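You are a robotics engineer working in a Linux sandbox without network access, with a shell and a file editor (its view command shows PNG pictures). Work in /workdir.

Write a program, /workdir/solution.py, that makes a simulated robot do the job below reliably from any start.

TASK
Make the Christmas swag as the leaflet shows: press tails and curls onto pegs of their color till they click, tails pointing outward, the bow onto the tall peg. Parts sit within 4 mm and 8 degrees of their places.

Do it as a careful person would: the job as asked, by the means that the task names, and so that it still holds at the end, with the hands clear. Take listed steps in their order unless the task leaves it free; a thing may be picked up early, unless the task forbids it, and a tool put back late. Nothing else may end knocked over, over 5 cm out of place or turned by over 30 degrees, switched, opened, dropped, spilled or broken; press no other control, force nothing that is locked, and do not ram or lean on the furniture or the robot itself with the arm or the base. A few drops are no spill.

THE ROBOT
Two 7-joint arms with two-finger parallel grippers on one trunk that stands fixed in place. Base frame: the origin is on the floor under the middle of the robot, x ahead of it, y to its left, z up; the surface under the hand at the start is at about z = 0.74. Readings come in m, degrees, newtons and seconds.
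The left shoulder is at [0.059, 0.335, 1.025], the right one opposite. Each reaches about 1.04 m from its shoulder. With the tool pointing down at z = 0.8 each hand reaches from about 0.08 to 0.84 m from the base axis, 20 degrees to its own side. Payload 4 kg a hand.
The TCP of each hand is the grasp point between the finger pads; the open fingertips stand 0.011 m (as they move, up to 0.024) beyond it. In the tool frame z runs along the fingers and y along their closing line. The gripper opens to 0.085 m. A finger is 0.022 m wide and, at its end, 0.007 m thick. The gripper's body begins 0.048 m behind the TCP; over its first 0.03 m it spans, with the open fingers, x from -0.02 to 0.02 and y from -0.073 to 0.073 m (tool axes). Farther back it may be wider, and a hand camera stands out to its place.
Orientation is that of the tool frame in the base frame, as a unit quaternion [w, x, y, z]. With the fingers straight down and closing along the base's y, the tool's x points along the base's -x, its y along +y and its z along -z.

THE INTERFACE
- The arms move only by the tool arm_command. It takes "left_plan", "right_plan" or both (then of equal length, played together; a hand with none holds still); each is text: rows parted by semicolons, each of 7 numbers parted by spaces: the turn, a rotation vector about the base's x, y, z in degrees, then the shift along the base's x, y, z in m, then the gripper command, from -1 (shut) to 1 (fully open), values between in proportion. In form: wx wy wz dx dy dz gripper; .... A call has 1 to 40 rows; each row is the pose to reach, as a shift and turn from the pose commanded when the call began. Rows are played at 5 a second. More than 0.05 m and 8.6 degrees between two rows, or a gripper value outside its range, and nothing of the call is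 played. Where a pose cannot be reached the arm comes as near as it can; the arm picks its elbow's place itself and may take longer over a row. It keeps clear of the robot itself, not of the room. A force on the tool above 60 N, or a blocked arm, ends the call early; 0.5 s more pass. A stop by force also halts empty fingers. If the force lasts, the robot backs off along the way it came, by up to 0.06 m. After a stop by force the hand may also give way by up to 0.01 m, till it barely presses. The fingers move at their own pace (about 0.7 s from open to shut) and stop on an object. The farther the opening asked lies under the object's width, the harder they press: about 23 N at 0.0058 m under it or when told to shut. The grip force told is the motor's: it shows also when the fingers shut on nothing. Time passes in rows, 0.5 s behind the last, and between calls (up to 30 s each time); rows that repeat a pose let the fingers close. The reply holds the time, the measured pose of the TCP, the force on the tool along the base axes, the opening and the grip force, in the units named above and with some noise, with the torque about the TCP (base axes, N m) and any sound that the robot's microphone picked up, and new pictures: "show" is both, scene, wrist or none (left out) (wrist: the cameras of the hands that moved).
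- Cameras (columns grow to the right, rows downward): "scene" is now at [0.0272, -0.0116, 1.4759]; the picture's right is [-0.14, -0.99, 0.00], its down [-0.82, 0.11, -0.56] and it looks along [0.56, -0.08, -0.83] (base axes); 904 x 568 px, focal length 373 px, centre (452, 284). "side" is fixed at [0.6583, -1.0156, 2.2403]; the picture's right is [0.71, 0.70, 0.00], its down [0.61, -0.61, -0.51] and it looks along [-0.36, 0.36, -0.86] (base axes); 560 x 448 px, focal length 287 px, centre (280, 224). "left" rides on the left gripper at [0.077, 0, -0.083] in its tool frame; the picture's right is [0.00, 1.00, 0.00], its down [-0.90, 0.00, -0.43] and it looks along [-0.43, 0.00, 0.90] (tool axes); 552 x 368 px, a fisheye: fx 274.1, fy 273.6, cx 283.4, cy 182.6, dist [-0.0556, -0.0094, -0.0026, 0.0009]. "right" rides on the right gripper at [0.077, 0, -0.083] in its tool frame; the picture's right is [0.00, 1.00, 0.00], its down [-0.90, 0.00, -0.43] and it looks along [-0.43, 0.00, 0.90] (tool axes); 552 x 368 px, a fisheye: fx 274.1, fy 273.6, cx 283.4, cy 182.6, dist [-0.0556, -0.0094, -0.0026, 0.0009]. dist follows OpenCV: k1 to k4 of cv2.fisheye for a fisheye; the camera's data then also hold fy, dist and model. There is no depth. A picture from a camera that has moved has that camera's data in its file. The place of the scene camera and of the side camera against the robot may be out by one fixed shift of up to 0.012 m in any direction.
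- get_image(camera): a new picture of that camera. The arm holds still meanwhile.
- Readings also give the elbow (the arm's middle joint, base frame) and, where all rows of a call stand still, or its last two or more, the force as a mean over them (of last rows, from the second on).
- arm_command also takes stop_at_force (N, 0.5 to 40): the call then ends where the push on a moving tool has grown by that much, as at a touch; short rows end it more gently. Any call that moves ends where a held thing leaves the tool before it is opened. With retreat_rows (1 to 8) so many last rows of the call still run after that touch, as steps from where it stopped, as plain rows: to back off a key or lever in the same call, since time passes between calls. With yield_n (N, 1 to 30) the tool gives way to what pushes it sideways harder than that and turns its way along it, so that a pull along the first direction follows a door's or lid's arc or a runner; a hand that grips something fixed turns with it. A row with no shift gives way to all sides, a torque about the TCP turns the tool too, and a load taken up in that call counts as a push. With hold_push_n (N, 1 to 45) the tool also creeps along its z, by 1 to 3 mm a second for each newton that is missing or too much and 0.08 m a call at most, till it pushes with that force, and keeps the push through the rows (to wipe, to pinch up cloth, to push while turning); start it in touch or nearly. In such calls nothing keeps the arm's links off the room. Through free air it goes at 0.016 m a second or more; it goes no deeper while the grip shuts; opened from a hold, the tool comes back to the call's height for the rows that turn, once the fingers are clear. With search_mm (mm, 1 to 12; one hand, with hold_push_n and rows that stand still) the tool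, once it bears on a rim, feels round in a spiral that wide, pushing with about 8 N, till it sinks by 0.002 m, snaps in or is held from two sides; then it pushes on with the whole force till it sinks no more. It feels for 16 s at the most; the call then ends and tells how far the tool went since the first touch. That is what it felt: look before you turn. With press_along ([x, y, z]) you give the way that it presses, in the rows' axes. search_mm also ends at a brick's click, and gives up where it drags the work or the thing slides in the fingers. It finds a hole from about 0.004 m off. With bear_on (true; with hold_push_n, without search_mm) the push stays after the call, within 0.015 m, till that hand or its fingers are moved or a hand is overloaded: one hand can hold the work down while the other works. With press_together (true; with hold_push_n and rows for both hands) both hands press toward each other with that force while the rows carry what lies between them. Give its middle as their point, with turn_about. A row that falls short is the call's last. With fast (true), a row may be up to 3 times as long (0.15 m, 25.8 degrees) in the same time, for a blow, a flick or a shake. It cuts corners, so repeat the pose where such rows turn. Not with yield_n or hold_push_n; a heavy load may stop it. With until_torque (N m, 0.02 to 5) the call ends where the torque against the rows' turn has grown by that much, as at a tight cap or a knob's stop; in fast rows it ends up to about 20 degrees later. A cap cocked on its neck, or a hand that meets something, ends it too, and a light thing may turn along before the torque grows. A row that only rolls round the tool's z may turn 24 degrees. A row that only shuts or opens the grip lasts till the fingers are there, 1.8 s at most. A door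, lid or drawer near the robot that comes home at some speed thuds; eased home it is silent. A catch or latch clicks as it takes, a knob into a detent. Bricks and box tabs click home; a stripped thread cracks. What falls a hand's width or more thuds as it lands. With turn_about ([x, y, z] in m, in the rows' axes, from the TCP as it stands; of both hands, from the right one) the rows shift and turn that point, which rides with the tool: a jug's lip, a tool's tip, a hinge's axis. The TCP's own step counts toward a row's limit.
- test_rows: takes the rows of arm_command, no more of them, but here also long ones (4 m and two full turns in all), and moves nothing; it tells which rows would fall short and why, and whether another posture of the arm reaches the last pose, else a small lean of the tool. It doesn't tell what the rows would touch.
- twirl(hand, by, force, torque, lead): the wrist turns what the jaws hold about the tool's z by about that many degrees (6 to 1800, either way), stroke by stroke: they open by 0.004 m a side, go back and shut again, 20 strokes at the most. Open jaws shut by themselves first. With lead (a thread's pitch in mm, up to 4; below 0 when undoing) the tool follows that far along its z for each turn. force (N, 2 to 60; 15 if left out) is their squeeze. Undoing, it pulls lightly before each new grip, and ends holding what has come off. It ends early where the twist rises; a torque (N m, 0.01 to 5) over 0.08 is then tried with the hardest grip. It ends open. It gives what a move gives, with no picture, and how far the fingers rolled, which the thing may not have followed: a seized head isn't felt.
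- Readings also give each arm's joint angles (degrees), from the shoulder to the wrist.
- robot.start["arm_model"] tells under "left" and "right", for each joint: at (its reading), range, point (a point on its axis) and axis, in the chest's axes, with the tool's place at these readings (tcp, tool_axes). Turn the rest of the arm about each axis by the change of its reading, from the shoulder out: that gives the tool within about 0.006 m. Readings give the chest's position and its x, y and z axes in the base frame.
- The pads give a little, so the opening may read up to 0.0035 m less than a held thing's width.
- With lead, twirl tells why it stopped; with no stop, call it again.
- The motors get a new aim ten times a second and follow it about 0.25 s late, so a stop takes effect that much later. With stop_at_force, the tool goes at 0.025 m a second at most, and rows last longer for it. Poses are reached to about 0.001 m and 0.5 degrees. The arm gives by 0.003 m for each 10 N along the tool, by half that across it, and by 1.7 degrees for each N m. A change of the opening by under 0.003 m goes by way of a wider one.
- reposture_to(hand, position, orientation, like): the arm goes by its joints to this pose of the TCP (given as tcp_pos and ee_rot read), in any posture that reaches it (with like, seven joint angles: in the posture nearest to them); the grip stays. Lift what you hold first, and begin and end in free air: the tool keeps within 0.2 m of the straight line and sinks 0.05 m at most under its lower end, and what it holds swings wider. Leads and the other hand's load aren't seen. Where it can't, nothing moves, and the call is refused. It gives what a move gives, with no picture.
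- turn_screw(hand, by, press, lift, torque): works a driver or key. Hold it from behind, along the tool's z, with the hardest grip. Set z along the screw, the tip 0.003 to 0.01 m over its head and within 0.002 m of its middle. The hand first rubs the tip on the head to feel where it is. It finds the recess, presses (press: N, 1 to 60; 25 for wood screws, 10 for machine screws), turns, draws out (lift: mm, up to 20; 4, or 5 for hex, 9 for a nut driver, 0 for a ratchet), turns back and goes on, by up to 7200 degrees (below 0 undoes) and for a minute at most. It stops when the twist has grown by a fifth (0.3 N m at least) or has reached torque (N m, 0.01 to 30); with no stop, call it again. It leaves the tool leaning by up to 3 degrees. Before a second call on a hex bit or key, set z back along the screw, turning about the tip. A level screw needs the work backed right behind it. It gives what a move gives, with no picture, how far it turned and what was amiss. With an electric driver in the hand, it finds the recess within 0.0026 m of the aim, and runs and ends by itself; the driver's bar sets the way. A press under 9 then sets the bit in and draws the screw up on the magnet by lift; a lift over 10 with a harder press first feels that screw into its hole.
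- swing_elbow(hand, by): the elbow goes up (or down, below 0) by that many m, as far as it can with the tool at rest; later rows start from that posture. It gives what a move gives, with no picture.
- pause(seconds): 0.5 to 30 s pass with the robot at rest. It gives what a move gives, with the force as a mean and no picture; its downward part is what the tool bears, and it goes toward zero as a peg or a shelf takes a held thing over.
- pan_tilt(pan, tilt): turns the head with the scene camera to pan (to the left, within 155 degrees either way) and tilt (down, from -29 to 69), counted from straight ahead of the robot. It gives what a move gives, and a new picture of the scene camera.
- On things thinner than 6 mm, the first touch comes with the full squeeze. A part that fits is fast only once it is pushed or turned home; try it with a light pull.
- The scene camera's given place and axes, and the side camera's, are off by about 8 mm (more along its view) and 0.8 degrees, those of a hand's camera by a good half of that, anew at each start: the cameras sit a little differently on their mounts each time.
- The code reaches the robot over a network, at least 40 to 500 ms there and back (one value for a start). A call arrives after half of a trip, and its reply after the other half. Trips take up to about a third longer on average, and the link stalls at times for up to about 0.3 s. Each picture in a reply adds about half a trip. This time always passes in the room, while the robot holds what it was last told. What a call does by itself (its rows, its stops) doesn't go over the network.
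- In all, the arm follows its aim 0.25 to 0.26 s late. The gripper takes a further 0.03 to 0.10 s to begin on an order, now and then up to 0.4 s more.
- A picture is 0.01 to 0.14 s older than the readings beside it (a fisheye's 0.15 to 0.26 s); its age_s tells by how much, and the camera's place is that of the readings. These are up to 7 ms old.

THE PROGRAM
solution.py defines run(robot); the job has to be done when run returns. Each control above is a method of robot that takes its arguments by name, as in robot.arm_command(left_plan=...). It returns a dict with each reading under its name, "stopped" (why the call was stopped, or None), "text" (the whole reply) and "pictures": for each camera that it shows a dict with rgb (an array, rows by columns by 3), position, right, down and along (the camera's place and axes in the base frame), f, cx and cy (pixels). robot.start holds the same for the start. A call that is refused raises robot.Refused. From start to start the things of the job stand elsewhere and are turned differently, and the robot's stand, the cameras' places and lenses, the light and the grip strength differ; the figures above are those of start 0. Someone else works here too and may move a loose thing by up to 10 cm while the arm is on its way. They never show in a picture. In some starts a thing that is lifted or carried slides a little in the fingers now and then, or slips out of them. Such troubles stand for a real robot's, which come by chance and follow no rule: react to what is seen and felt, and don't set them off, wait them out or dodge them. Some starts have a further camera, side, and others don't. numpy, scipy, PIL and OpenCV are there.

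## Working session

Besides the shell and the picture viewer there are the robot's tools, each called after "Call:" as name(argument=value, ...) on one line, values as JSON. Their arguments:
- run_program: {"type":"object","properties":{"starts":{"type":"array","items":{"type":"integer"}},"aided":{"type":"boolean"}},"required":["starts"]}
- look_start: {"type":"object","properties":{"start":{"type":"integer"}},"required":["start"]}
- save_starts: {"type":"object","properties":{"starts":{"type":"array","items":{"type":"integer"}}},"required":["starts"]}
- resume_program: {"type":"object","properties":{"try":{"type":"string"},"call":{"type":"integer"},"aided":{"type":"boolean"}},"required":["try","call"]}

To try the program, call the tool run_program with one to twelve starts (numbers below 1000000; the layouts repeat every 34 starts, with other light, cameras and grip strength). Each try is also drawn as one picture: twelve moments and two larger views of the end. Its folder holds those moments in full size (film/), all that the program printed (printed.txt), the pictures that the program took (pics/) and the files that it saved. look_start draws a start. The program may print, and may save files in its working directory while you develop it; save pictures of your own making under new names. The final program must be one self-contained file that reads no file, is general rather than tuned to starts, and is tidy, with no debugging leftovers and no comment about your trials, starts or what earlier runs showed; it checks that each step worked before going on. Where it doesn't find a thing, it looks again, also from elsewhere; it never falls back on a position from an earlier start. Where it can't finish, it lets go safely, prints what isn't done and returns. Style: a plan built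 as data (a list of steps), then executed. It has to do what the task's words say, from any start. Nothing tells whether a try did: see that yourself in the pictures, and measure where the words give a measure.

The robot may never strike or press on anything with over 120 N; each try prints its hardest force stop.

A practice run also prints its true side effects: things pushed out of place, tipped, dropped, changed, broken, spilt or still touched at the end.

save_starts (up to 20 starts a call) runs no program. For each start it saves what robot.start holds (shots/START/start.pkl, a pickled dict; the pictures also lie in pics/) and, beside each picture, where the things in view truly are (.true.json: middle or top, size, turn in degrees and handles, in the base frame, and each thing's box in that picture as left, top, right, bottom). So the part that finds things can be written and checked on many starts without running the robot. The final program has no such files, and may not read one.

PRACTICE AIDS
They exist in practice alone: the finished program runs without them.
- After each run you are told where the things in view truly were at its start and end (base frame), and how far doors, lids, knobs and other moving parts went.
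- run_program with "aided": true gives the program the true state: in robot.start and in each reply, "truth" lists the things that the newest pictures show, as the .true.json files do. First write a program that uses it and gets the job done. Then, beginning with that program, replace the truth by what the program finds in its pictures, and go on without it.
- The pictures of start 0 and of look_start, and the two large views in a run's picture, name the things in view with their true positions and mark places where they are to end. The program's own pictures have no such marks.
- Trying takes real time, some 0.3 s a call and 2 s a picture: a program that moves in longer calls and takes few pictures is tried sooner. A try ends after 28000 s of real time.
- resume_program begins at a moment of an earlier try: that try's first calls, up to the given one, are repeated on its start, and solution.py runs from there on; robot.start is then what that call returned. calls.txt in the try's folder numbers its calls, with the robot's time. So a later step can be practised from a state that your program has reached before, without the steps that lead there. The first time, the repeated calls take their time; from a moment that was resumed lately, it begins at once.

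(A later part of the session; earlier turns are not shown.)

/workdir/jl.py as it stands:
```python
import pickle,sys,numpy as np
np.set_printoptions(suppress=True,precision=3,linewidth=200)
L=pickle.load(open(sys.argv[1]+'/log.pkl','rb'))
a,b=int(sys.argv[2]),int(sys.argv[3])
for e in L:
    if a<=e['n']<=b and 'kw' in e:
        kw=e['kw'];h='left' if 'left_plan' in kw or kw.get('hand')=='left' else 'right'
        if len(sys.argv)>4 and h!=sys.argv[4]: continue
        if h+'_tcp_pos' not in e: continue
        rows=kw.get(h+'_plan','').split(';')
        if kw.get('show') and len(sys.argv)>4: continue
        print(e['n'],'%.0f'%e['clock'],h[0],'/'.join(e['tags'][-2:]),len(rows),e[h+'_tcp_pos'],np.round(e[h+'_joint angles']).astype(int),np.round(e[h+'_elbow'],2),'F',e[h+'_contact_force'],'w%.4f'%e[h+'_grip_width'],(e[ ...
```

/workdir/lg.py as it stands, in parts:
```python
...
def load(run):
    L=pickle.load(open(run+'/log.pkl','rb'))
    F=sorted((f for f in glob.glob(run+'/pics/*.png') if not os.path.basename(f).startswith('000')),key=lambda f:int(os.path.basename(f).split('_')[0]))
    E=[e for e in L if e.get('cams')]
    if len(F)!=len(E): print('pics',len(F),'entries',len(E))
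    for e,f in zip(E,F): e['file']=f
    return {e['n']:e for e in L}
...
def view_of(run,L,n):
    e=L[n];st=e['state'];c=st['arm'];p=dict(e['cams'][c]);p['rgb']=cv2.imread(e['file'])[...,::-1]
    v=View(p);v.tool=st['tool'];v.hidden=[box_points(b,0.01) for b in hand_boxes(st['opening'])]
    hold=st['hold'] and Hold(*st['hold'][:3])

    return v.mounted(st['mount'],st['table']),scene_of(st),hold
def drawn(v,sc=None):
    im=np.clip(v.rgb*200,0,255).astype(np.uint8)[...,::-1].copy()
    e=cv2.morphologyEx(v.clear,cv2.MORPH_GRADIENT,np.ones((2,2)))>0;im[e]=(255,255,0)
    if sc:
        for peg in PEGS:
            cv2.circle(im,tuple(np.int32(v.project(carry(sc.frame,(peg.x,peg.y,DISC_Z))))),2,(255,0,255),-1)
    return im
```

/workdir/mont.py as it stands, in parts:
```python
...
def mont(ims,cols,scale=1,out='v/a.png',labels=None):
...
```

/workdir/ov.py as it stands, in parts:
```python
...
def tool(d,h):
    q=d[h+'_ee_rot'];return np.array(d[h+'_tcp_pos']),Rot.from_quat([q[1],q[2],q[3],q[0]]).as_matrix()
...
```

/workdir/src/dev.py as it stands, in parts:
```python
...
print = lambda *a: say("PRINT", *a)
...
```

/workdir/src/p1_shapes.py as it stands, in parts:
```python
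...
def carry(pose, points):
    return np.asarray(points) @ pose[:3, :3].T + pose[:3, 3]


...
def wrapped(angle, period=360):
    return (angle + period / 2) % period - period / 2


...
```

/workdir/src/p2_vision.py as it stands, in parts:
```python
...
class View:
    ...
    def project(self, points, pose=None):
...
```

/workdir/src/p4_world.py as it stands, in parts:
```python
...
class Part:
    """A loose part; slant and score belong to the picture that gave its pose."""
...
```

Call:
run_program(starts=[1,22,3,7,10,0,5,13], aided=true)

```text
start 1: the program ran to its end; ended at 497 s after 201 calls; force stops 0; side effects: none; picture: runs/013_start1/film.png
truly, at the start (base frame, m): wire tree frame middle [0.482, 0.053, 0.763], turned -88.0 degrees; dotted ribbon tails middle [0.278, 0.39, 0.757], turned 1.0 degrees; dotted ribbon tails middle [0.246, 0.573, 0.757], turned 70.0 degrees; dotted ribbon tails middle [0.408, 0.415, 0.757], turned 0.0 degrees; dotted ribbon tails middle [0.454, 0.573, 0.757], turned -111.0 degrees; striped ribbon tails middle [0.261, -0.444, 0.757], turned 6.0 degrees; striped ribbon tails middle [0.265, -0.602, 0.757], turned -87.0 degrees; striped ribbon tails middle [0.39, -0.466, 0.757], turned -2.0 degrees; striped ribbon tails middle [0.423, -0.626, 0.757], turned 86.0 degrees; jute curl bundle middle [0.585, 0.382, 0.779], turned 147.0 degrees; jute curl bundle middle [0.53, 0.462, 0.779], turned -90.0 degrees; jute curl bundle middle [0.735, 0.395, 0.779], turned 45.0 degrees; jute curl bundle middle [0.602, 0.564, 0.779], turned 48.0 degrees; red mesh curl bundle middle [0.264, -0.156, 0.779], turned -76.0 degrees; red mesh curl bundle middle [0.254, -0.257, 0.779], turned 42.0 degrees; red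 mesh curl bundle middle [0.419, -0.308, 0.779], turned 19.0 degrees
truly, at the end (base frame, m): wire tree frame middle [0.482, 0.052, 0.763], turned -88.0 degrees; dotted ribbon tails middle [0.278, 0.39, 0.757], turned 1.0 degrees; dotted ribbon tails middle [0.246, 0.573, 0.757], turned 70.0 degrees; dotted ribbon tails middle [0.408, 0.415, 0.757], turned 0.0 degrees; dotted ribbon tails middle [0.454, 0.573, 0.757], turned -111.0 degrees; striped ribbon tails middle [0.261, -0.444, 0.757], turned 6.0 degrees; striped ribbon tails middle [0.265, -0.602, 0.757], turned -87.0 degrees; striped ribbon tails middle [0.39, -0.466, 0.757], turned -2.0 degrees; striped ribbon tails middle [0.423, -0.626, 0.757], turned 86.0 degrees; jute curl bundle middle [0.483, 0.018, 0.787], turned 92.0 degrees; jute curl bundle middle [0.501, 0.357, 0.765], turned -5.0 degrees; jute curl bundle middle [0.735, 0.395, 0.779], turned 45.0 degrees; jute curl bundle middle [0.485, -0.057, 0.787], turned 2.0 degrees; red mesh curl bundle middle [0.264, -0.156, 0.779], turned -76.0 degrees; red mesh curl bundle middle [0.254, -0.257, 0.779], turned 42.0 degrees; red mesh curl bundle middle [0.419, -0.308, 0.779], turned 19.0 degrees
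snaps 2 setbacks 15 clock 496.9 real 775 cpu 150

start 22: the program ran to its end; ended at 980 s after 407 calls; force stops 0; side effects: none; picture: runs/013_start22/film.png
truly, at the start (base frame, m): wire tree frame middle [0.434, 0.099, 0.763], turned 95.0 degrees; dotted ribbon tails middle [0.324, 0.555, 0.757], turned -2.0 degrees; dotted ribbon tails middle [0.305, 0.732, 0.757], turned -37.0 degrees; dotted ribbon tails middle [0.453, 0.48, 0.757], turned -1.0 degrees; dotted ribbon tails middle [0.467, 0.653, 0.757], turned -2.0 degrees; striped ribbon tails middle [0.294, -0.309, 0.757], turned -68.0 degrees; striped ribbon tails middle [0.333, -0.487, 0.757], turned 5.0 degrees; striped ribbon tails middle [0.483, -0.351, 0.757], turned 6.0 degrees; striped ribbon tails middle [0.468, -0.528, 0.757], turned 0.0 degrees; jute curl bundle middle [0.57, 0.683, 0.779], turned -172.0 degrees; jute curl bundle middle [0.654, 0.711, 0.779], turned -74.0 degrees; jute curl bundle middle [0.762, 0.517, 0.779], turned 85.0 degrees; jute curl bundle middle [0.58, 0.596, 0.779], turned 73.0 degrees; red mesh curl bundle middle [0.717, -0.363, 0.779], turned -169.0 degrees; red mesh curl bundle middle [0.424, -0.221, 0.779], turned 7.0 degrees; red mesh curl bundle middle [0.677, -0.25, 0.779], turned -7.0 degrees
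truly, at the end (base frame, m): wire tree frame middle [0.427, 0.094, 0.763], turned 96.0 degrees; dotted ribbon tails middle [0.59, 0.317, 0.757], turned 134.0 degrees; dotted ribbon tails middle [0.453, 0.48, 0.757], turned -1.0 degrees; dotted ribbon tails middle [0.467, 0.653, 0.757], turned -2.0 degrees; striped ribbon tails middle [0.294, -0.309, 0.757], turned -68.0 degrees; striped ribbon tails middle [0.333, -0.487, 0.757], turned 5.0 degrees; striped ribbon tails middle [0.483, -0.351, 0.757], turned 6.0 degrees; striped ribbon tails middle [0.468, -0.528, 0.757], turned 0.0 degrees; jute curl bundle middle [0.424, 0.127, 0.787], turned 95.0 degrees; jute curl bundle middle [0.41, 0.269, 0.787], turned 6.0 degrees; jute curl bundle middle [0.416, 0.202, 0.787], turned 6.0 degrees; jute curl bundle middle [0.431, 0.053, 0.787], turned 6.0 degrees; red mesh curl bundle middle [0.509, 0.03, 0.787], turned -84.0 degrees; red mesh curl bundle middle [0.358, 0.015, 0.787], turned 7.0 degrees; red mesh curl bundle middle [0.366, 0.087, 0.787], turned 6.0 degrees; red mesh curl bundle middle [0.488, 0.098, 0.787], turned -175.0 degrees
snaps 9 setbacks 15 clock 980.3 real 1532 cpu 257

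start 3: the program ran to its end; ended at 1255 s after 434 calls; force stops 0; side effects: dot tails is still touched; picture: runs/013_start3/film.png
truly, at the start (base frame, m): wire tree frame middle [0.475, 0.085, 0.763], turned -88.0 degrees; dotted ribbon tails middle [0.356, 0.445, 0.757], turned -7.0 degrees; dotted ribbon tails middle [0.38, 0.694, 0.757], turned -3.0 degrees; dotted ribbon tails middle [0.515, 0.475, 0.757], turned 2.0 degrees; dotted ribbon tails middle [0.51, 0.67, 0.757], turned -6.0 degrees; striped ribbon tails middle [0.355, -0.287, 0.757], turned -152.0 degrees; striped ribbon tails middle [0.376, -0.502, 0.757], turned -8.0 degrees; striped ribbon tails middle [0.585, -0.372, 0.757], turned 2.0 degrees; striped ribbon tails middle [0.526, -0.532, 0.757], turned -10.0 degrees; jute curl bundle middle [0.745, 0.578, 0.779], turned -74.0 degrees; jute curl bundle middle [0.654, 0.597, 0.779], turned -124.0 degrees; jute curl bundle middle [0.643, 0.452, 0.779], turned 70.0 degrees; jute curl bundle middle [0.734, 0.454, 0.779], turned -53.0 degrees; red mesh curl bundle middle [0.716, -0.417, 0.779], turned 125.0 degrees; red mesh curl bundle middle [0.538, -0.213, 0.779], turned 83.0 degrees; red mesh curl bundle middle [0.61, -0.247, 0.779], turned 91.0 degrees
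truly, at the end (base frame, m): wire tree frame middle [0.472, 0.094, 0.763], turned -89.0 degrees; dotted ribbon tails middle [0.356, 0.445, 0.757], turned -7.0 degrees; dotted ribbon tails middle [0.635, 0.246, 0.765], turned -8.0 degrees; dotted ribbon tails middle [0.515, 0.475, 0.757], turned 2.0 degrees; dotted ribbon tails middle [0.426, 0.636, 0.881], turned 178.0 degrees; striped ribbon tails middle [0.355, -0.287, 0.757], turned -152.0 degrees; striped ribbon tails middle [0.376, -0.502, 0.757], turned -8.0 degrees; striped ribbon tails middle [0.585, -0.372, 0.757], turned 2.0 degrees; striped ribbon tails middle [0.526, -0.532, 0.757], turned -10.0 degrees; jute curl bundle middle [0.474, -0.015, 0.787], turned -179.0 degrees; jute curl bundle middle [0.473, 0.06, 0.787], turned -179.0 degrees; jute curl bundle middle [0.471, 0.135, 0.787], turned 91.0 degrees; jute curl bundle middle [0.833, 0.412, 0.765], turned -123.0 degrees; red mesh curl bundle middle [0.533, 0.096, 0.787], turned -178.0 degrees; red mesh curl bundle middle [0.547, 0.166, 0.787], turned 91.0 degrees; red mesh curl bundle middle [0.395, 0.164, 0.787], turned 93.0 degrees
snaps 10 setbacks 13 clock 1253.3 real 1801 cpu 317

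start 7: the program ran to its end; ended at 487 s after 182 calls; force stops 0; side effects: candy tails is still touched; picture: runs/013_start7/film.png
truly, at the start (base frame, m): wire tree frame middle [0.483, 0.114, 0.763], turned -82.0 degrees; dotted ribbon tails middle [0.35, 0.478, 0.757], turned -119.0 degrees; dotted ribbon tails middle [0.424, 0.671, 0.757], turned 12.0 degrees; dotted ribbon tails middle [0.518, 0.505, 0.757], turned -17.0 degrees; dotted ribbon tails middle [0.581, 0.684, 0.757], turned 4.0 degrees; striped ribbon tails middle [0.367, -0.249, 0.757], turned 78.0 degrees; striped ribbon tails middle [0.361, -0.477, 0.757], turned 92.0 degrees; striped ribbon tails middle [0.508, -0.345, 0.757], turned 0.0 degrees; striped ribbon tails middle [0.51, -0.527, 0.757], turned -1.0 degrees; jute curl bundle middle [0.649, 0.46, 0.779], turned -24.0 degrees; jute curl bundle middle [0.71, 0.689, 0.779], turned 175.0 degrees; jute curl bundle middle [0.798, 0.492, 0.779], turned -45.0 degrees; jute curl bundle middle [0.685, 0.561, 0.779], turned -150.0 degrees; red mesh curl bundle middle [0.708, -0.523, 0.779], turned -173.0 degrees; red mesh curl bundle middle [0.817, -0.528, 0.779], turned 103.0 degrees; red mesh curl bundle middle [0.612, -0.484, 0.779], turned 92.0 degrees
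truly, at the end (base frame, m): wire tree frame middle [0.472, 0.106, 0.763], turned -76.0 degrees; dotted ribbon tails middle [0.35, 0.478, 0.757], turned -119.0 degrees; dotted ribbon tails middle [0.424, 0.671, 0.757], turned 12.0 degrees; dotted ribbon tails middle [0.518, 0.505, 0.757], turned -17.0 degrees; dotted ribbon tails middle [0.6, 0.009, 0.765], turned 5.0 degrees; striped ribbon tails middle [0.367, -0.249, 0.757], turned 78.0 degrees; striped ribbon tails middle [0.359, -0.477, 0.778], turned 92.0 degrees; striped ribbon tails middle [0.508, -0.345, 0.757], turned 0.0 degrees; striped ribbon tails middle [0.51, -0.527, 0.757], turned -1.0 degrees; jute curl bundle middle [0.437, 0.104, 0.785], turned -21.0 degrees; jute curl bundle middle [0.71, 0.689, 0.779], turned 175.0 degrees; jute curl bundle middle [0.798, 0.492, 0.779], turned -45.0 degrees; jute curl bundle middle [0.666, 0.128, 0.779], turned -99.0 degrees; red mesh curl bundle middle [0.708, -0.523, 0.779], turned -173.0 degrees; red mesh curl bundle middle [0.817, -0.528, 0.779], turned 103.0 degrees; red mesh curl bundle middle [0.682, 0.08, 0.765], turned 87.0 degrees
snaps 1 setbacks 2 clock 486.6 real 724 cpu 113

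start 10: the program ran to its end; ended at 568 s after 194 calls; force stops 0; side effects: red curls on the floor; candy tails is still touched; picture: runs/013_start10/film.png
truly, at the start (base frame, m): wire tree frame middle [0.447, 0.125, 0.763], turned -94.0 degrees; dotted ribbon tails middle [0.348, 0.516, 0.757], turned -71.0 degrees; dotted ribbon tails middle [0.359, 0.695, 0.757], turned -4.0 degrees; dotted ribbon tails middle [0.502, 0.533, 0.757], turned -2.0 degrees; dotted ribbon tails middle [0.5, 0.671, 0.757], turned 95.0 degrees; striped ribbon tails middle [0.36, -0.287, 0.757], turned -89.0 degrees; striped ribbon tails middle [0.372, -0.47, 0.757], turned 19.0 degrees; striped ribbon tails middle [0.507, -0.305, 0.757], turned 0.0 degrees; striped ribbon tails middle [0.645, -0.345, 0.757], turned 11.0 degrees; jute curl bundle middle [0.708, 0.663, 0.779], turned -52.0 degrees; jute curl bundle middle [0.67, 0.568, 0.779], turned -111.0 degrees; jute curl bundle middle [0.747, 0.472, 0.779], turned 155.0 degrees; jute curl bundle middle [0.614, 0.454, 0.779], turned -31.0 degrees; red mesh curl bundle middle [0.851, -0.356, 0.779], turned 69.0 degrees; red mesh curl bundle middle [0.753, -0.544, 0.779], turned 55.0 degrees; red mesh curl bundle middle [0.56, -0.193, 0.779], turned 69.0 degrees
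truly, at the end (base frame, m): wire tree frame middle [0.44, 0.125, 0.763], turned -91.0 degrees; dotted ribbon tails middle [0.348, 0.516, 0.757], turned -71.0 degrees; dotted ribbon tails middle [0.539, -0.003, 0.765], turned -11.0 degrees; dotted ribbon tails middle [0.502, 0.533, 0.757], turned -2.0 degrees; dotted ribbon tails middle [0.5, 0.671, 0.757], turned 95.0 degrees; striped ribbon tails middle [0.361, -0.287, 0.777], turned -90.0 degrees; striped ribbon tails middle [0.372, -0.47, 0.757], turned 19.0 degrees; striped ribbon tails middle [0.507, -0.305, 0.757], turned 0.0 degrees; striped ribbon tails middle [0.645, -0.345, 0.757], turned 11.0 degrees; jute curl bundle middle [0.708, 0.663, 0.779], turned -52.0 degrees; jute curl bundle middle [0.684, 0.05, 0.765], turned -175.0 degrees; jute curl bundle middle [0.747, 0.472, 0.779], turned 155.0 degrees; jute curl bundle middle [0.405, 0.053, 0.77], turned 13.0 degrees; red mesh curl bundle middle [0.851, -0.356, 0.779], turned 69.0 degrees; red mesh curl bundle middle [0.753, -0.544, 0.779], turned 55.0 degrees; red mesh curl bundle middle [0.485, 0.481, 0.025], turned 47.0 degrees
snaps 1 setbacks 1 clock 567.6 real 783 cpu 114

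start 0: the program ran to its end; ended at 1136 s after 526 calls; force stops 0; side effects: none; picture: runs/013_start0/film.png
truly, at the start (base frame, m): wire tree frame middle [0.518, -0.076, 0.763], turned -89.0 degrees; dotted ribbon tails middle [0.33, 0.364, 0.757], turned -6.0 degrees; dotted ribbon tails middle [0.332, 0.509, 0.757], turned -93.0 degrees; dotted ribbon tails middle [0.475, 0.369, 0.757], turned -174.0 degrees; dotted ribbon tails middle [0.51, 0.524, 0.757], turned 71.0 degrees; striped ribbon tails middle [0.326, -0.424, 0.757], turned -4.0 degrees; striped ribbon tails middle [0.307, -0.703, 0.757], turned 168.0 degrees; striped ribbon tails middle [0.476, -0.442, 0.757], turned -171.0 degrees; striped ribbon tails middle [0.496, -0.653, 0.757], turned -9.0 degrees; jute curl bundle middle [0.459, 0.248, 0.779], turned -154.0 degrees; jute curl bundle middle [0.638, 0.279, 0.779], turned -62.0 degrees; jute curl bundle middle [0.576, 0.399, 0.779], turned 96.0 degrees; jute curl bundle middle [0.639, 0.518, 0.779], turned -8.0 degrees; red mesh curl bundle middle [0.595, -0.378, 0.779], turned -108.0 degrees; red mesh curl bundle middle [0.594, -0.53, 0.779], turned -19.0 degrees; red mesh curl bundle middle [0.343, -0.559, 0.779], turned -136.0 degrees
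truly, at the end (base frame, m): wire tree frame middle [0.518, -0.069, 0.763], turned -88.0 degrees; dotted ribbon tails middle [0.624, -0.19, 0.765], turned -7.0 degrees; dotted ribbon tails middle [0.422, -0.199, 0.765], turned -168.0 degrees; dotted ribbon tails middle [0.346, 0.074, 0.765], turned -168.0 degrees; dotted ribbon tails middle [0.677, 0.087, 0.765], turned -8.0 degrees; striped ribbon tails middle [0.515, -0.361, 0.776], turned -107.0 degrees; striped ribbon tails middle [0.51, 0.181, 0.765], turned 89.0 degrees; striped ribbon tails middle [0.653, -0.041, 0.765], turned -13.0 degrees; striped ribbon tails middle [0.38, -0.046, 0.765], turned -170.0 degrees; jute curl bundle middle [0.459, 0.248, 0.779], turned -154.0 degrees; jute curl bundle middle [0.638, 0.279, 0.779], turned -62.0 degrees; jute curl bundle middle [0.576, 0.399, 0.779], turned 96.0 degrees; jute curl bundle middle [0.639, 0.518, 0.779], turned -8.0 degrees; red mesh curl bundle middle [0.599, -0.382, 0.779], turned -107.0 degrees; red mesh curl bundle middle [0.594, -0.53, 0.779], turned -19.0 degrees; red mesh curl bundle middle [0.343, -0.559, 0.779], turned -136.0 degrees
snaps 7 setbacks 3 clock 1134.0 real 1802 cpu 251

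start 5: the program ran to its end; ended at 1057 s after 502 calls; force stops 0; side effects: candy tails is still touched; picture: runs/013_start5/film.png
truly, at the start (base frame, m): wire tree frame middle [0.414, -0.117, 0.763], turned 106.0 degrees; dotted ribbon tails middle [0.242, 0.273, 0.757], turned -59.0 degrees; dotted ribbon tails middle [0.263, 0.535, 0.757], turned 30.0 degrees; dotted ribbon tails middle [0.4, 0.311, 0.757], turned 5.0 degrees; dotted ribbon tails middle [0.408, 0.525, 0.757], turned 0.0 degrees; striped ribbon tails middle [0.273, -0.484, 0.757], turned -1.0 degrees; striped ribbon tails middle [0.239, -0.648, 0.757], turned 9.0 degrees; striped ribbon tails middle [0.396, -0.483, 0.757], turned 0.0 degrees; striped ribbon tails middle [0.378, -0.664, 0.757], turned 172.0 degrees; jute curl bundle middle [0.541, 0.357, 0.779], turned 56.0 degrees; jute curl bundle middle [0.656, 0.305, 0.779], turned -176.0 degrees; jute curl bundle middle [0.565, 0.262, 0.779], turned 15.0 degrees; jute curl bundle middle [0.515, 0.56, 0.779], turned 166.0 degrees; red mesh curl bundle middle [0.496, -0.685, 0.779], turned 71.0 degrees; red mesh curl bundle middle [0.535, -0.476, 0.779], turned -109.0 degrees; red mesh curl bundle middle [0.625, -0.495, 0.779], turned 176.0 degrees
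truly, at the end (base frame, m): wire tree frame middle [0.41, -0.099, 0.763], turned 106.0 degrees; dotted ribbon tails middle [0.278, -0.005, 0.765], turned -175.0 degrees; dotted ribbon tails middle [0.472, 0.05, 0.765], turned 26.0 degrees; dotted ribbon tails middle [0.61, -0.196, 0.765], turned 27.0 degrees; dotted ribbon tails middle [0.291, -0.288, 0.765], turned -175.0 degrees; striped ribbon tails middle [0.273, -0.484, 0.757], turned -1.0 degrees; striped ribbon tails middle [0.443, -0.344, 0.882], turned -77.0 degrees; striped ribbon tails middle [0.396, -0.483, 0.757], turned 0.0 degrees; striped ribbon tails middle [0.402, 0.231, 0.757], turned 151.0 degrees; jute curl bundle middle [0.541, 0.357, 0.779], turned 56.0 degrees; jute curl bundle middle [0.656, 0.305, 0.779], turned -176.0 degrees; jute curl bundle middle [0.565, 0.262, 0.779], turned 15.0 degrees; jute curl bundle middle [0.515, 0.56, 0.779], turned 166.0 degrees; red mesh curl bundle middle [0.496, -0.685, 0.779], turned 71.0 degrees; red mesh curl bundle middle [0.535, -0.476, 0.779], turned -109.0 degrees; red mesh curl bundle middle [0.625, -0.495, 0.779], turned 176.0 degrees
snaps 4 setbacks 5 clock 1049.2 real 1815 cpu 216

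start 13: the program ran to its end; ended at 1252 s after 467 calls; force stops 0; side effects: none; picture: runs/013_start13/film.png
truly, at the start (base frame, m): wire tree frame middle [0.412, -0.022, 0.763], turned -84.0 degrees; dotted ribbon tails middle [0.257, 0.346, 0.757], turned -148.0 degrees; dotted ribbon tails middle [0.313, 0.531, 0.757], turned -18.0 degrees; dotted ribbon tails middle [0.439, 0.332, 0.757], turned -7.0 degrees; dotted ribbon tails middle [0.478, 0.564, 0.757], turned 72.0 degrees; striped ribbon tails middle [0.286, -0.394, 0.757], turned 18.0 degrees; striped ribbon tails middle [0.261, -0.676, 0.757], turned 1.0 degrees; striped ribbon tails middle [0.455, -0.479, 0.757], turned 85.0 degrees; striped ribbon tails middle [0.407, -0.66, 0.757], turned 3.0 degrees; jute curl bundle middle [0.823, 0.356, 0.779], turned -39.0 degrees; jute curl bundle middle [0.574, 0.44, 0.779], turned 112.0 degrees; jute curl bundle middle [0.592, 0.31, 0.779], turned 3.0 degrees; jute curl bundle middle [0.653, 0.568, 0.779], turned 86.0 degrees; red mesh curl bundle middle [0.517, -0.334, 0.779], turned -165.0 degrees; red mesh curl bundle middle [0.603, -0.549, 0.779], turned 44.0 degrees; red mesh curl bundle middle [0.591, -0.701, 0.779], turned -120.0 degrees
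truly, at the end (base frame, m): wire tree frame middle [0.412, -0.023, 0.763], turned -85.0 degrees; dotted ribbon tails middle [0.233, 0.11, 0.765], turned -165.0 degrees; dotted ribbon tails middle [0.323, -0.157, 0.765], turned -166.0 degrees; dotted ribbon tails middle [0.563, 0.141, 0.765], turned -4.0 degrees; dotted ribbon tails middle [0.525, -0.138, 0.765], turned -4.0 degrees; striped ribbon tails middle [0.447, -0.324, 0.777], turned -71.0 degrees; striped ribbon tails middle [0.546, 0.016, 0.765], turned -5.0 degrees; striped ribbon tails middle [0.389, 0.226, 0.765], turned 95.0 degrees; striped ribbon tails middle [0.274, -0.01, 0.765], turned -164.0 degrees; jute curl bundle middle [0.823, 0.356, 0.779], turned -39.0 degrees; jute curl bundle middle [0.574, 0.44, 0.779], turned 112.0 degrees; jute curl bundle middle [0.592, 0.31, 0.779], turned 3.0 degrees; jute curl bundle middle [0.653, 0.568, 0.779], turned 86.0 degrees; red mesh curl bundle middle [0.52, -0.34, 0.779], turned -163.0 degrees; red mesh curl bundle middle [0.603, -0.549, 0.779], turned 44.0 degrees; red mesh curl bundle middle [0.591, -0.701, 0.779], turned -120.0 degrees
snaps 7 setbacks 2 clock 1244.8 real 1801 cpu 271
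```

```bash
cd /workdir; for s in 1 22 3 7 10 0 5 13; do echo == $s; grep -E "SETBACK|REFUSED|CRASH|turned|!!" runs/013_start$s/dev.txt | sed -E 's/^ *[0-9.]+ //' | cut -c1-130 | awk '{k=$0; sub(/^#[0-9]+ /,"",k); if(k!=p) print; p=k}' | head -14; done
```

```text
== 1
#76 SETBACK the jute curl has been moved
#79 SETBACK the jute curl is no longer where it was
#85 SETBACK the jute curl has been moved
#123 SETBACK the fingers did not close on the jute curl as they should
#177 SETBACK the jute curl has been moved
== 22
#227 SETBACK the fingers did not close on the red curl as they should
#248 SETBACK no way to bring a red curl to its peg
#390 SETBACK the dotted tail did not click
#407 !! arm_command stopped in row 7 (left hand): the held thing left the tool; the commanded pose is now the measured one None []
#407 SETBACK the dotted tail slipped out of the fingers
== 3
#126 SETBACK the jute curl has been moved
#129 SETBACK the jute curl is no longer where it was
#183 SETBACK no way to bring a jute curl to its peg
#292 SETBACK no way to bring a red curl to its peg
#430 !! arm_command None None ['left hand out of reach, approached as far as the arm can: row 2 (row 2: joint 4 at its end (1 is a
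#430 SETBACK the left arm fell short
#432 !! swing_elbow None None ['left hand out of reach, approached as far as the arm can: row 1']
== 7
#83 turned [0.02, -0.01, -0.06] [0.4, 0.5, -0.2] [('wire t', -79.0), ('dotted', 2.0)]
#85 turned [-0.03, -0.03, -0.09] [0.4, -0.6, -0.3] [('wire t', -76.0), ('dotted', 5.0)]
#100 !! arm_command None thud []
#117 !! arm_command stopped in row 16 (right hand): the held thing left the tool; the commanded pose is now the measured one thud 
#117 SETBACK the red curl slipped out of the fingers
#132 !! arm_command None thud []
#182 SETBACK no free way for the right hand
== 10
#90 turned [0.03, 0.01, -0.05] [-0.5, 0.7, -0.4] [('wire t', -92.0), ('dotted', -12.0)]
#92 turned [-0.01, 0.0, -0.04] [0.5, 1.2, 1.4] [('wire t', -91.0), ('dotted', -11.0)]
#107 !! arm_command None thud []
#125 !! arm_command None thud, thud, thud, thud []
#144 !! arm_command None thud []
#194 SETBACK no free way for the right hand
== 0
#328 SETBACK the striped tail sits badly in the fingers
#398 !! arm_command stopped in row 3 (right hand): the held thing left the tool; the commanded pose is now the measured one None [
#398 SETBACK the striped tail slipped out of the fingers
#483 SETBACK no striped tail is to be found
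== 5
#277 SETBACK the striped tail did not click
#423 SETBACK the white peg is not to be seen
== 13
#316 !! arm_command stopped in row 4 (right hand): the held thing left the tool; the commanded pose is now the measured one None [
#316 SETBACK the striped tail slipped out of the fingers
#402 SETBACK no striped tail is to be found
```

```bash
cd /workdir; d(){ grep -v PRINT runs/013_start$1/dev.txt | awk -v a=$2 -v b=$3 '{n=substr($2,2)+0; if(n>=a&&n<=b)print}' | sed -E 's/^ *[0-9.]+ //; s/0.7400 //g' | cut -c1-140; }; d 0 300 400; echo; d 13 300 317; python3 jl.py runs/013_start13 308 316 | cut -c1-170; python3 jl.py runs/013_start0 392 398 | cut -c1-170
```

```text
#301   held w0.0161 (-0.0016 0.0000 0.0027 y3.1 t5)
#304   frame True (0.5179 -0.0824 y-87.6 t0) ('hold sc0.74', '(-0.0004 0.0000 0.0024 y2.7 t4)')
#306   frame True (0.5179 -0.0826 y-87.6 t0) ('hold sc0.74', '(-0.0002 0.0000 0.0018 y3.5 t5)')
#310   SNAP 7 touches 1
#312 STEP press a striped tail onto the white peg at +0.220, +0.000
#312   choose 1 right (0.2844 -0.4204 y-3.8 t0) sc0.96 cost4.2 twist [166. 266.] lean -10.0 -10.0 skew 0 
#314   choose 1 right (0.2843 -0.4205 y-3.7 t0) sc0.95 cost4.2 twist [166. 266.] lean -10.0 -10.0 skew 0 
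#321   held w0.0159 (-0.0007 -0.0000 -0.0005 y-1.5 t0)
#323   frame None (0.5179 -0.0826 y-87.6 t0) ('hold sc0.90', '(-0.0008 -0.0000 -0.0003 y-1.5 t0)')
#325   frame True (0.5182 -0.0823 y-87.6 t0) ('hold sc0.90', '(-0.0008 -0.0000 -0.0003 y-1.5 t0)')
#328 SETBACK the striped tail sits badly in the fingers
#335   set down
#335   choose 1 right (0.4572 -0.4070 y-89.8 t0) sc0.00 cost0.5 twist [81. 93.] lean -0.0 -0.0 skew 0 
#338   choose 1 right (0.4586 -0.4188 y-87.4 t0) sc0.95 cost0.5 twist [77. 93.] lean -0.0 -0.0 skew 0 
#345   held w0.0160 (-0.0001 0.0000 0.0013 y1.4 t5)
#347   frame True (0.5198 -0.0818 y-87.9 t0) ('hold sc0.75', '(0.0033 0.0000 -0.0011 y1.6 t4)')
#349   frame None (0.5198 -0.0818 y-87.9 t0) ('hold sc0.76', '(0.0136 0.0000 0.0007 y1.9 t24)')
#353   frame True (0.5195 -0.0825 y-87.8 t0) ('hold sc0.63', '(0.0176 0.0000 0.0017 y2.5 t38)')
#357   frame True (0.5193 -0.0825 y-87.8 t0) ('hold sc0.72', '(0.0200 0.0000 0.0032 y1.4 t43)')
#361   frame True (0.5195 -0.0827 y-87.8 t0) ('hold sc0.75', '(0.0221 0.0000 0.0047 y0.2 t48)')
#365   frame True (0.5195 -0.0828 y-87.8 t0) ('hold sc0.75', '(0.0243 0.0000 0.0061 y-0.6 t52)')
#369   frame True (0.5188 -0.0827 y-87.7 t0) ('hold sc0.76', '(0.0259 0.0000 0.0079 y-1.9 t55)')
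#373   frame True (0.5194 -0.0826 y-87.7 t0) ('hold sc0.78', '(0.0280 0.0000 0.0093 y-1.4 t59)')
#377   frame True (0.5193 -0.0827 y-87.7 t0) ('hold sc0.82', '(0.0304 0.0000 0.0103 y-0.3 t61)')
#381   frame True (0.5194 -0.0830 y-87.7 t0) ('hold sc0.80', '(0.0324 0.0000 0.0114 y-0.1 t64)')
#385   frame True (0.5194 -0.0828 y-87.7 t0) ('hold sc0.82', '(0.0338 0.0000 0.0122 y-0.4 t66)')
#389   frame True (0.5195 -0.0827 y-87.8 t0) ('hold sc0.84', '(0.0354 0.0000 0.0126 y-1.3 t69)')
#393   frame True (0.5192 -0.0829 y-87.8 t0) ('hold sc0.85', '(0.0367 0.0000 0.0128 y-1.4 t70)')
#397   frame True (0.5192 -0.0829 y-87.7 t0) ('hold sc0.85', '(0.0386 0.0000 0.0143 y-1.7 t72)')
#398 !! arm_command stopped in row 3 (right hand): the held thing left the tool; the commanded pose is now the measured one None []
#398 SETBACK the striped tail slipped out of the fingers

#302   frame True (0.4128 -0.0379 y-84.6 t0) ('hold sc0.71', '(0.0171 0.0000 0.0009 y5.9 t34)')
#306   frame True (0.4131 -0.0377 y-84.7 t0) ('hold sc0.71', '(0.0197 0.0000 0.0010 y6.8 t38)')
#310   frame True (0.4129 -0.0379 y-84.6 t0) ('hold sc0.76', '(0.0208 0.0000 0.0015 y6.9 t40)')
#314   frame True (0.4129 -0.0383 y-84.6 t0) ('hold sc0.78', '(0.0224 0.0000 0.0020 y7.0 t43)')
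#316 !! arm_command stopped in row 4 (right hand): the held thing left the tool; the commanded pose is now the measured one None []
#316 SETBACK the striped tail slipped out of the fingers
308 810 r mount/press_on 13 [0.4368, -0.2498, 0.8091] [-58  65 -63 116  23  33  86] [ 0.25 -0.65  1.21] F [-0.6, 0.2, 2.2] w0.0162 stopped in row 3 (right hand): 
309 811 r mount/press_on 1 [0.4356, -0.25, 0.8086] [-58  65 -63 116  23  33  86] [ 0.26 -0.65  1.21] F [0.4, 0.7, 1.3] w0.0162  
310 812 r press_on/picture 2 [0.4357, -0.2502, 0.8085] [-58  65 -63 116  23  33  86] [ 0.26 -0.65  1.21] F [0.5, 0.7, 1.7] w0.0162  
311 814 r mount/press_on 3 [0.436, -0.2509, 0.8108] [-59  67 -64 115  23  35  88] [ 0.25 -0.66  1.2 ] F [0.7, 0.4, -1.0] w0.0162 stopped in row 2 (right hand): 
312 816 r mount/press_on 14 [0.4362, -0.2507, 0.8119] [-60  68 -64 115  22  35  89] [ 0.25 -0.67  1.19] F [-1.7, 0.8, 2.3] w0.0162 stopped in row 3 (right hand): 
313 817 r mount/press_on 1 [0.4368, -0.2505, 0.8106] [-60  68 -64 115  23  34  89] [ 0.24 -0.67  1.19] F [-1.8, 1.7, 7.3] w0.0162  
314 818 r press_on/picture 2 [0.437, -0.2508, 0.8105] [-60  68 -64 115  23  34  89] [ 0.24 -0.67  1.19] F [-1.2, 2.4, 7.8] w0.0162  
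315 820 r mount/press_on 3 [0.4368, -0.2516, 0.8119] [-61  70 -65 115  22  36  90] [ 0.24 -0.68  1.18] F [-0.8, -0.9, -0.3] w0.0146 stopped in row 2 (right hand): 
316 821 r mount/press_on 14 [0.4361, -0.253, 0.8076] [-62  72 -65 114  22  37  91] [ 0.24 -0.69  1.16] F [0.6, 0.3, 0.3] w0.0003 stopped in row 4 (right hand): 
392 819 r mount/press_on 1 [0.5349, -0.3005, 0.8145] [-53  70 -53  90  -1  53 114] [ 0.29 -0.65  1.17] F [-0.9, 0.7, 4.7] w0.0151  
393 820 r press_on/picture 2 [0.5351, -0.3006, 0.8144] [-53  70 -53  90  -1  53 114] [ 0.29 -0.65  1.17] F [-0.6, 1.1, 4.9] w0.0151  
394 821 r mount/press_on 3 [0.5353, -0.3, 0.8161] [-54  71 -54  90  -1  54 114] [ 0.29 -0.65  1.17] F [-0.4, 0.5, 1.4] w0.0151 stopped in row 2 (right hand): 
395 822 r mount/press_on 14 [0.5343, -0.3004, 0.8164] [-54  71 -54  90  -1  54 114] [ 0.29 -0.66  1.16] F [-0.7, 0.3, 0.3] w0.0145 stopped in row 3 (right hand): 
396 823 r mount/press_on 1 [0.5349, -0.3002, 0.8154] [-54  71 -54  90  -1  53 114] [ 0.29 -0.65  1.17] F [-0.5, -0.5, 3.6] w0.0139  
397 824 r press_on/picture 2 [0.5351, -0.3002, 0.8154] [-54  71 -54  90  -1  54 114] [ 0.29 -0.65  1.17] F [-0.6, 0.2, 3.3] w0.0139  
398 826 r mount/press_on 4 [0.534, -0.3025, 0.8188] [-55  75 -55  86  -2  59 115] [ 0.29 -0.66  1.14] F [0.1, 0.3, 2.1] w0.0000 stopped in row 3 (right hand): 
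```

```bash
cd /workdir; cat > pv.py <<'EOF'
# pv.py RUN:n[,n..] ... -> montage of the pictures at or after those calls
from lg import *
ims=[];lab=[]
for a in sys.argv[1:]:
    run,ns=a.split(':');run='runs/'+run.replace('_','_start');L=load(run)
    for n in ns.split(','):
        n=int(n)
        step=1 if n>0 else -1;n=abs(n)
        while 'state' not in L[n]: n+=step
        v,sc,h=view_of(run,L,n);im=drawn(v,sc)
        for p in sc.loose+([Part(h.name,v.tool@h.pose)] if h else []):
            a_,b_,c_=np.int32(v.project(carry(p.pose,[(0,0,0),(0,0,0.03),(0.03,0,0.03)])));cv2.polylines(im,[np.array([a_,b_,c_])],False,(255,0,0),1)
        ims.append(im);lab.append(f"{run[-2:]} {n} {L[n]['tags'][1:3]}")
mont(ims,3,0.85,labels=lab)
EOF
python3 pv.py 013_13:-312,-316,317 013_0:-328,-398,399
```

```text
(no output)
```

View /workdir/v/a.png

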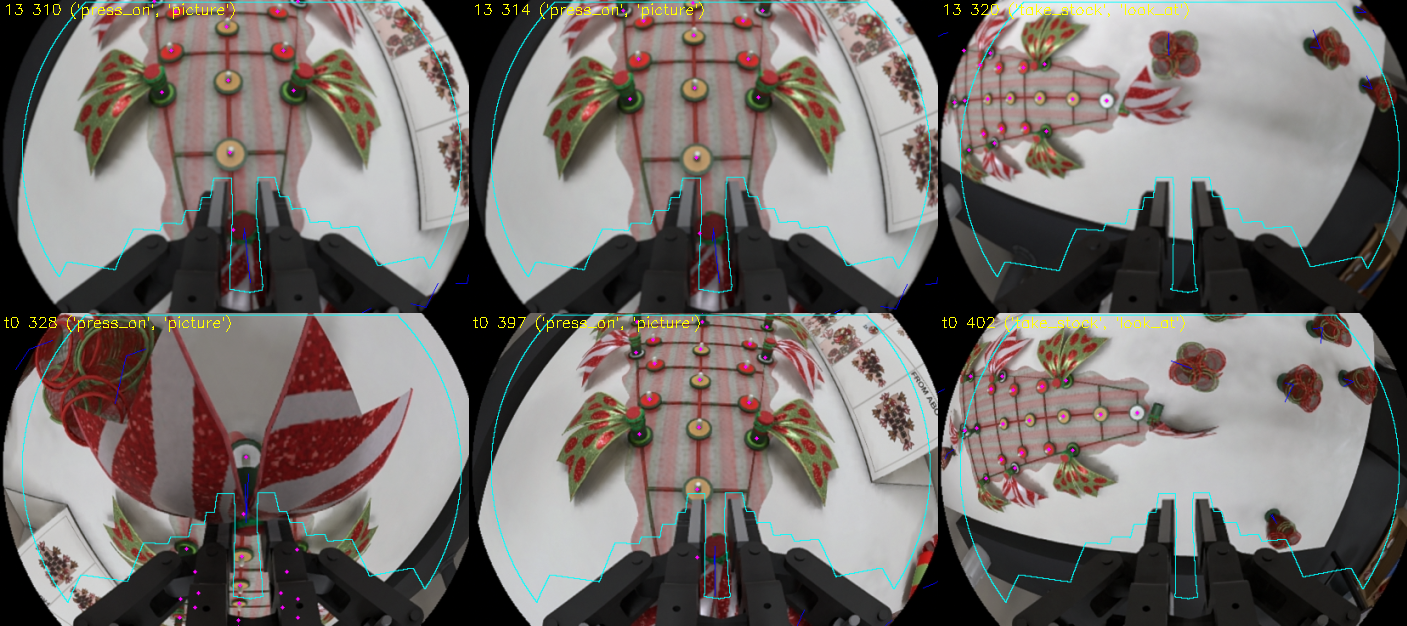

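```bash
cd /workdir; cat > d.sh <<'EOF'
#!/bin/bash
# d.sh RUN_START from to
grep -v PRINT /workdir/runs/${1/_/_start}/dev.txt | awk -v a=$2 -v b=$3 '{n=substr($2,2)+0; if(n>=a&&n<=b)print}' | sed -E 's/^ *[0-9.]+ //; s/0.7400 //g; s/ +/ /g; s/[()'"'"',]//g' | cut -c1-${4:-130}
EOF
chmod +x d.sh; ./d.sh 013_1 70 124; ./d.sh 013_22 218 250|uniq -f1; ./d.sh 013_3 120 184 | uniq -f1; python3 pv.py 013_1:-76,-79,-85,-123 013_22:-227 013_3:-126
```

```text
#70 stock 19 short {}
#70 STEP press a jute curl onto the tan peg at -0.055 +0.000
#70 choose 4 left 0.5311 0.4610 y89.8 t0 sc0.88 cost0.0 twist [165. 211.] lean -0.0 0.0 skew 0 
#73 choose 1 left 0.5312 0.4616 y179.4 t0 sc0.86 cost0.0 twist [164. 211.] lean -0.0 0.0 skew 0 
#76 SETBACK the jute curl has been moved
#77 choose 4 left 0.5312 0.4616 y179.4 t0 sc0.86 cost0.0 twist [164. 211.] lean -0.0 0.0 skew 0 
#79 SETBACK the jute curl is no longer where it was
#80 stock 19 short {}
#80 choose 4 left 0.5018 0.3631 y87.0 t0 sc0.60 cost0.0 twist [173. 211.] lean -0.0 0.0 skew 0 
#82 choose 1 left 0.4959 0.3516 y96.3 t0 sc0.54 cost0.0 twist [184. 211.] lean -0.0 0.0 skew 0 
#85 SETBACK the jute curl has been moved
#86 choose 4 left 0.4959 0.3516 y96.3 t0 sc0.54 cost0.0 twist [184. 211.] lean -0.0 0.0 skew 0 
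#88 choose 1 left 0.4986 0.3485 y166.1 t0 sc0.53 cost0.0 twist [164. 211.] lean -0.0 0.0 skew 0 
#91 SETBACK the jute curl has been moved
#92 choose 4 left 0.4986 0.3485 y166.1 t0 sc0.53 cost0.0 twist [164. 211.] lean -0.0 0.0 skew 0 
#94 choose 1 left 0.4989 0.3482 y166.7 t0 sc0.54 cost0.0 twist [165. 211.] lean -0.0 0.0 skew 0 
#97 SETBACK the jute curl has been moved
#98 choose 4 left 0.4989 0.3482 y166.7 t0 sc0.54 cost0.0 twist [165. 211.] lean -0.0 0.0 skew 0 
#100 choose 1 left 0.4991 0.3482 y166.7 t0 sc0.54 cost0.0 twist [165. 211.] lean -0.0 0.0 skew 0 
#103 SETBACK the jute curl has been moved
#103 STEP press a jute curl onto the tan peg at +0.020 +0.000
#104 choose 4 left 0.4991 0.3482 y166.7 t0 sc0.54 cost0.0 twist [165. 218.] lean -0.0 0.0 skew 0 
#106 choose 1 left 0.4992 0.3482 y166.7 t0 sc0.54 cost0.0 twist [165. 218.] lean 0.0 0.0 skew 0 
#109 SETBACK the jute curl has been moved
#110 choose 4 left 0.4992 0.3482 y166.7 t0 sc0.54 cost0.0 twist [165. 218.] lean 0.0 0.0 skew 0 
#112 choose 1 left 0.4993 0.3476 y166.7 t0 sc0.54 cost0.0 twist [165. 218.] lean 0.0 0.0 skew 0 
#115 SETBACK the jute curl has been moved
#116 choose 4 left 0.4993 0.3476 y166.7 t0 sc0.54 cost0.0 twist [165. 218.] lean 0.0 0.0 skew 0 
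#118 choose 1 left 0.4992 0.3475 y-100.9 t0 sc0.54 cost0.0 twist [167. 218.] lean -0.0 0.0 skew 0 
#123 SETBACK the fingers did not close on the jute curl as they should
#218 SNAP 7 touches 3
#220 STEP press a red curl onto the red peg at -0.015 -0.061
#220 choose 3 right 0.6692 -0.4113 y82.1 t0 sc0.61 cost2.1 twist [196. 235.] lean -0.0 0.0 skew 0 
#222 choose 1 right 0.6664 -0.4349 y93.0 t0 sc0.59 cost2.1 twist [183. 235.] lean -0.0 0.0 skew 0 
#227 SETBACK the fingers did not close on the red curl as they should
#229 stock 13 short {}
#229 choose 3 right 0.5167 -0.2177 y23.5 t0 sc0.82 cost2.1 twist [186. 235.] lean -0.0 0.0 skew 0 
#231 choose 1 right 0.5169 -0.2178 y24.1 t0 sc0.85 cost2.1 twist [185. 235.] lean 0.0 0.0 skew 0 
#238 held w0.0504 0.0007 -0.0002 -0.0007 y-0.3 t0
#240 frame True 0.4280 0.1054 y95.7 t0 hold sc0.84 0.0010 -0.0003 -0.0002 y-0.1 t0
#242 frame True 0.4279 0.1053 y95.6 t0 hold sc0.80 0.0004 -0.0001 0.0000 y0.2 t0
#246 SNAP 8 touches 1
#248 STEP press a red curl onto the red peg at +0.055 +0.056
#248 SETBACK no way to bring a red curl to its peg
#120 STEP press a jute curl onto the tan peg at +0.162 +0.000
#120 choose 1 left 0.7336 0.4537 y37.8 t0 sc0.85 cost1.8 twist [238. 167.] lean -0.0 -0.0 skew 0 
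#123 choose 1 left 0.7362 0.4548 y36.3 t0 sc0.73 cost1.9 twist [236. 167.] lean -0.0 -0.0 skew 0 
#126 SETBACK the jute curl has been moved
#127 choose 1 left 0.7362 0.4548 y36.3 t0 sc0.73 cost1.9 twist [236. 167.] lean -0.0 -0.0 skew 0 
#129 SETBACK the jute curl is no longer where it was
#183 stock 16 short {}
#183 SETBACK no way to bring a jute curl to its peg
pics 143 entries 142
```

View /workdir/v/a.png

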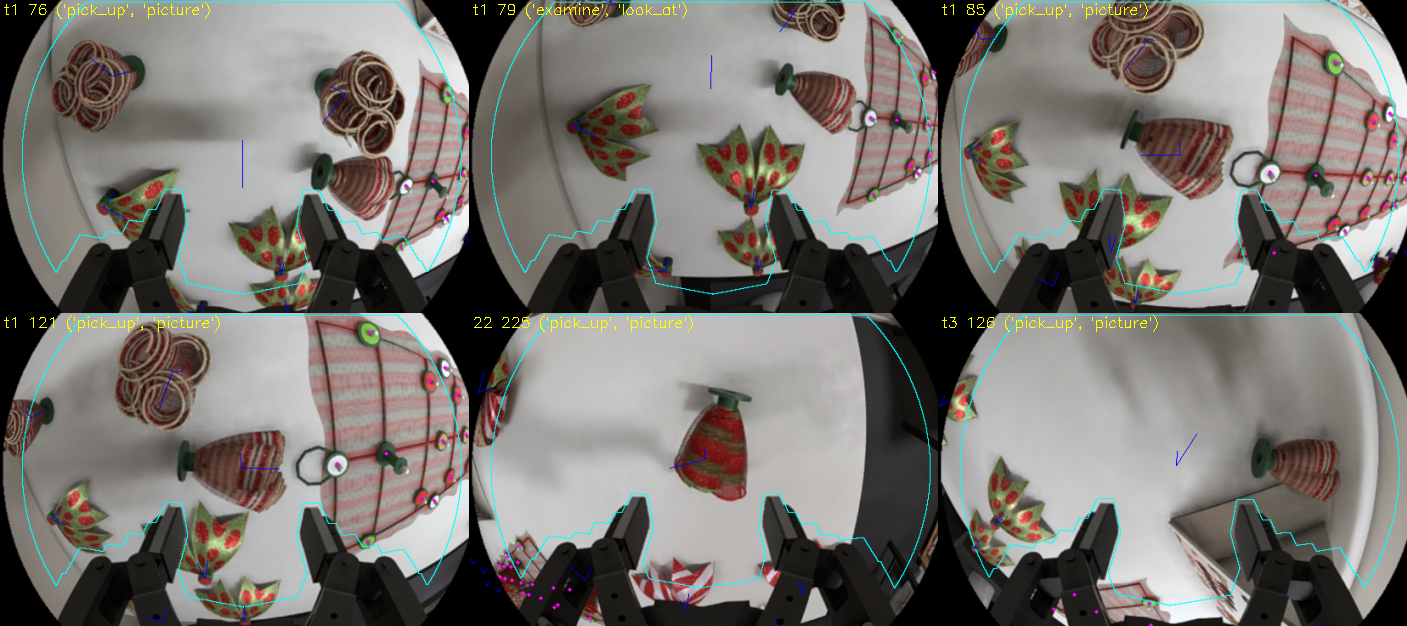

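```bash
cd /workdir; cat > tr.py <<'EOF'
# tr.py RUN from to : changes of the true poses of loose things, with where the hand was
from lg import *
run='runs/'+sys.argv[1].replace('_','_start');L=load(run);known=[];a,b=int(sys.argv[2]),int(sys.argv[3])
for n,e in L.items():
    for t in e.get('truth') or []:
        c=np.array(t['centre'])
        if not any(k['name']==t['name'] and np.linalg.norm(c-k['centre'])<0.0025 and abs(wrapped(k['yaw']-t['yaw']))<3 for k in known):
            known.append(t)
            h='left' if 'left_plan' in e.get('kw',{}) else 'right'
            if a<=n<=b and c[2]<0.80 and 'kw' in e: print(n,'%.0f'%e['clock'],t['name'][:8],t['centre'],t['yaw'],t.get('tilt',0),'| hand',h[0],e.get(h+'_tcp_pos'),e['tags'][1:3])
EOF
python3 tr.py 013_1 70 80; python3 jl.py runs/013_start1 71 76 | cut -c1-160;  python3 tr.py 013_3 120 130;  python3 tr.py 013_22 10 70; grep -n "red" runs/013_start22/dev.txt | head -3
```

```text
74 247 jute cur [0.504, 0.357, 0.766] -18.0 90 | hand l [0.5309, 0.4606, 0.865] ('pick_up', 'travel')
75 248 jute cur [0.501, 0.357, 0.765] -17.0 90 | hand l [0.5308, 0.4625, 0.8519] ('pick_up',)
71 241 l look_at/travel 20 [0.4363, 0.478, 0.914] [ 12  24  46 110 -22  52  10] [0.23 0.3  1.41] F [0.0, -0.3, -0.8] w0.0852  
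72 243 l look_at/travel 6 [0.4536, 0.4614, 0.8979] [  7  27  36 106 -19  53  38] [0.25 0.31 1.4 ] F [0.0, 0.1, 0.3] w0.0852  
73 244 l look_at/picture 2 [0.4536, 0.4613, 0.898] [  7  27  36 106 -19  53  38] [0.25 0.31 1.4 ] F [0.0, -0.1, 0.1] w0.0852  
74 247 l pick_up/travel 5 [0.5309, 0.4606, 0.865] [  4  38  32  94 -23  56  36] [0.32 0.32 1.35] F [-0.1, 0.6, 0.1] w0.0664  
75 248 l mount/pick_up 1 [0.5308, 0.4625, 0.8519] [  4  39  31  95 -24  53  37] [0.32 0.32 1.35] F [0.3, -0.5, -0.9] w0.0664  
76 249 l pick_up/picture 2 [0.5309, 0.4626, 0.8523] [  4  39  31  95 -24  53  37] [0.32 0.32 1.35] F [0.4, 0.3, -0.2] w0.0664  
pics 143 entries 142
124 390 jute cur [0.832, 0.41, 0.766] -123.0 90 | hand l [0.7368, 0.4535, 0.8704] ('pick_up', 'travel')
45: 388.7 #150 STEP press a red curl onto the red peg at -0.085, +0.076
52: 427.8 #169 STEP press a red curl onto the red peg at -0.085, -0.076
60: 480.2 #193 STEP press a red curl onto the red peg at -0.015, +0.061
```

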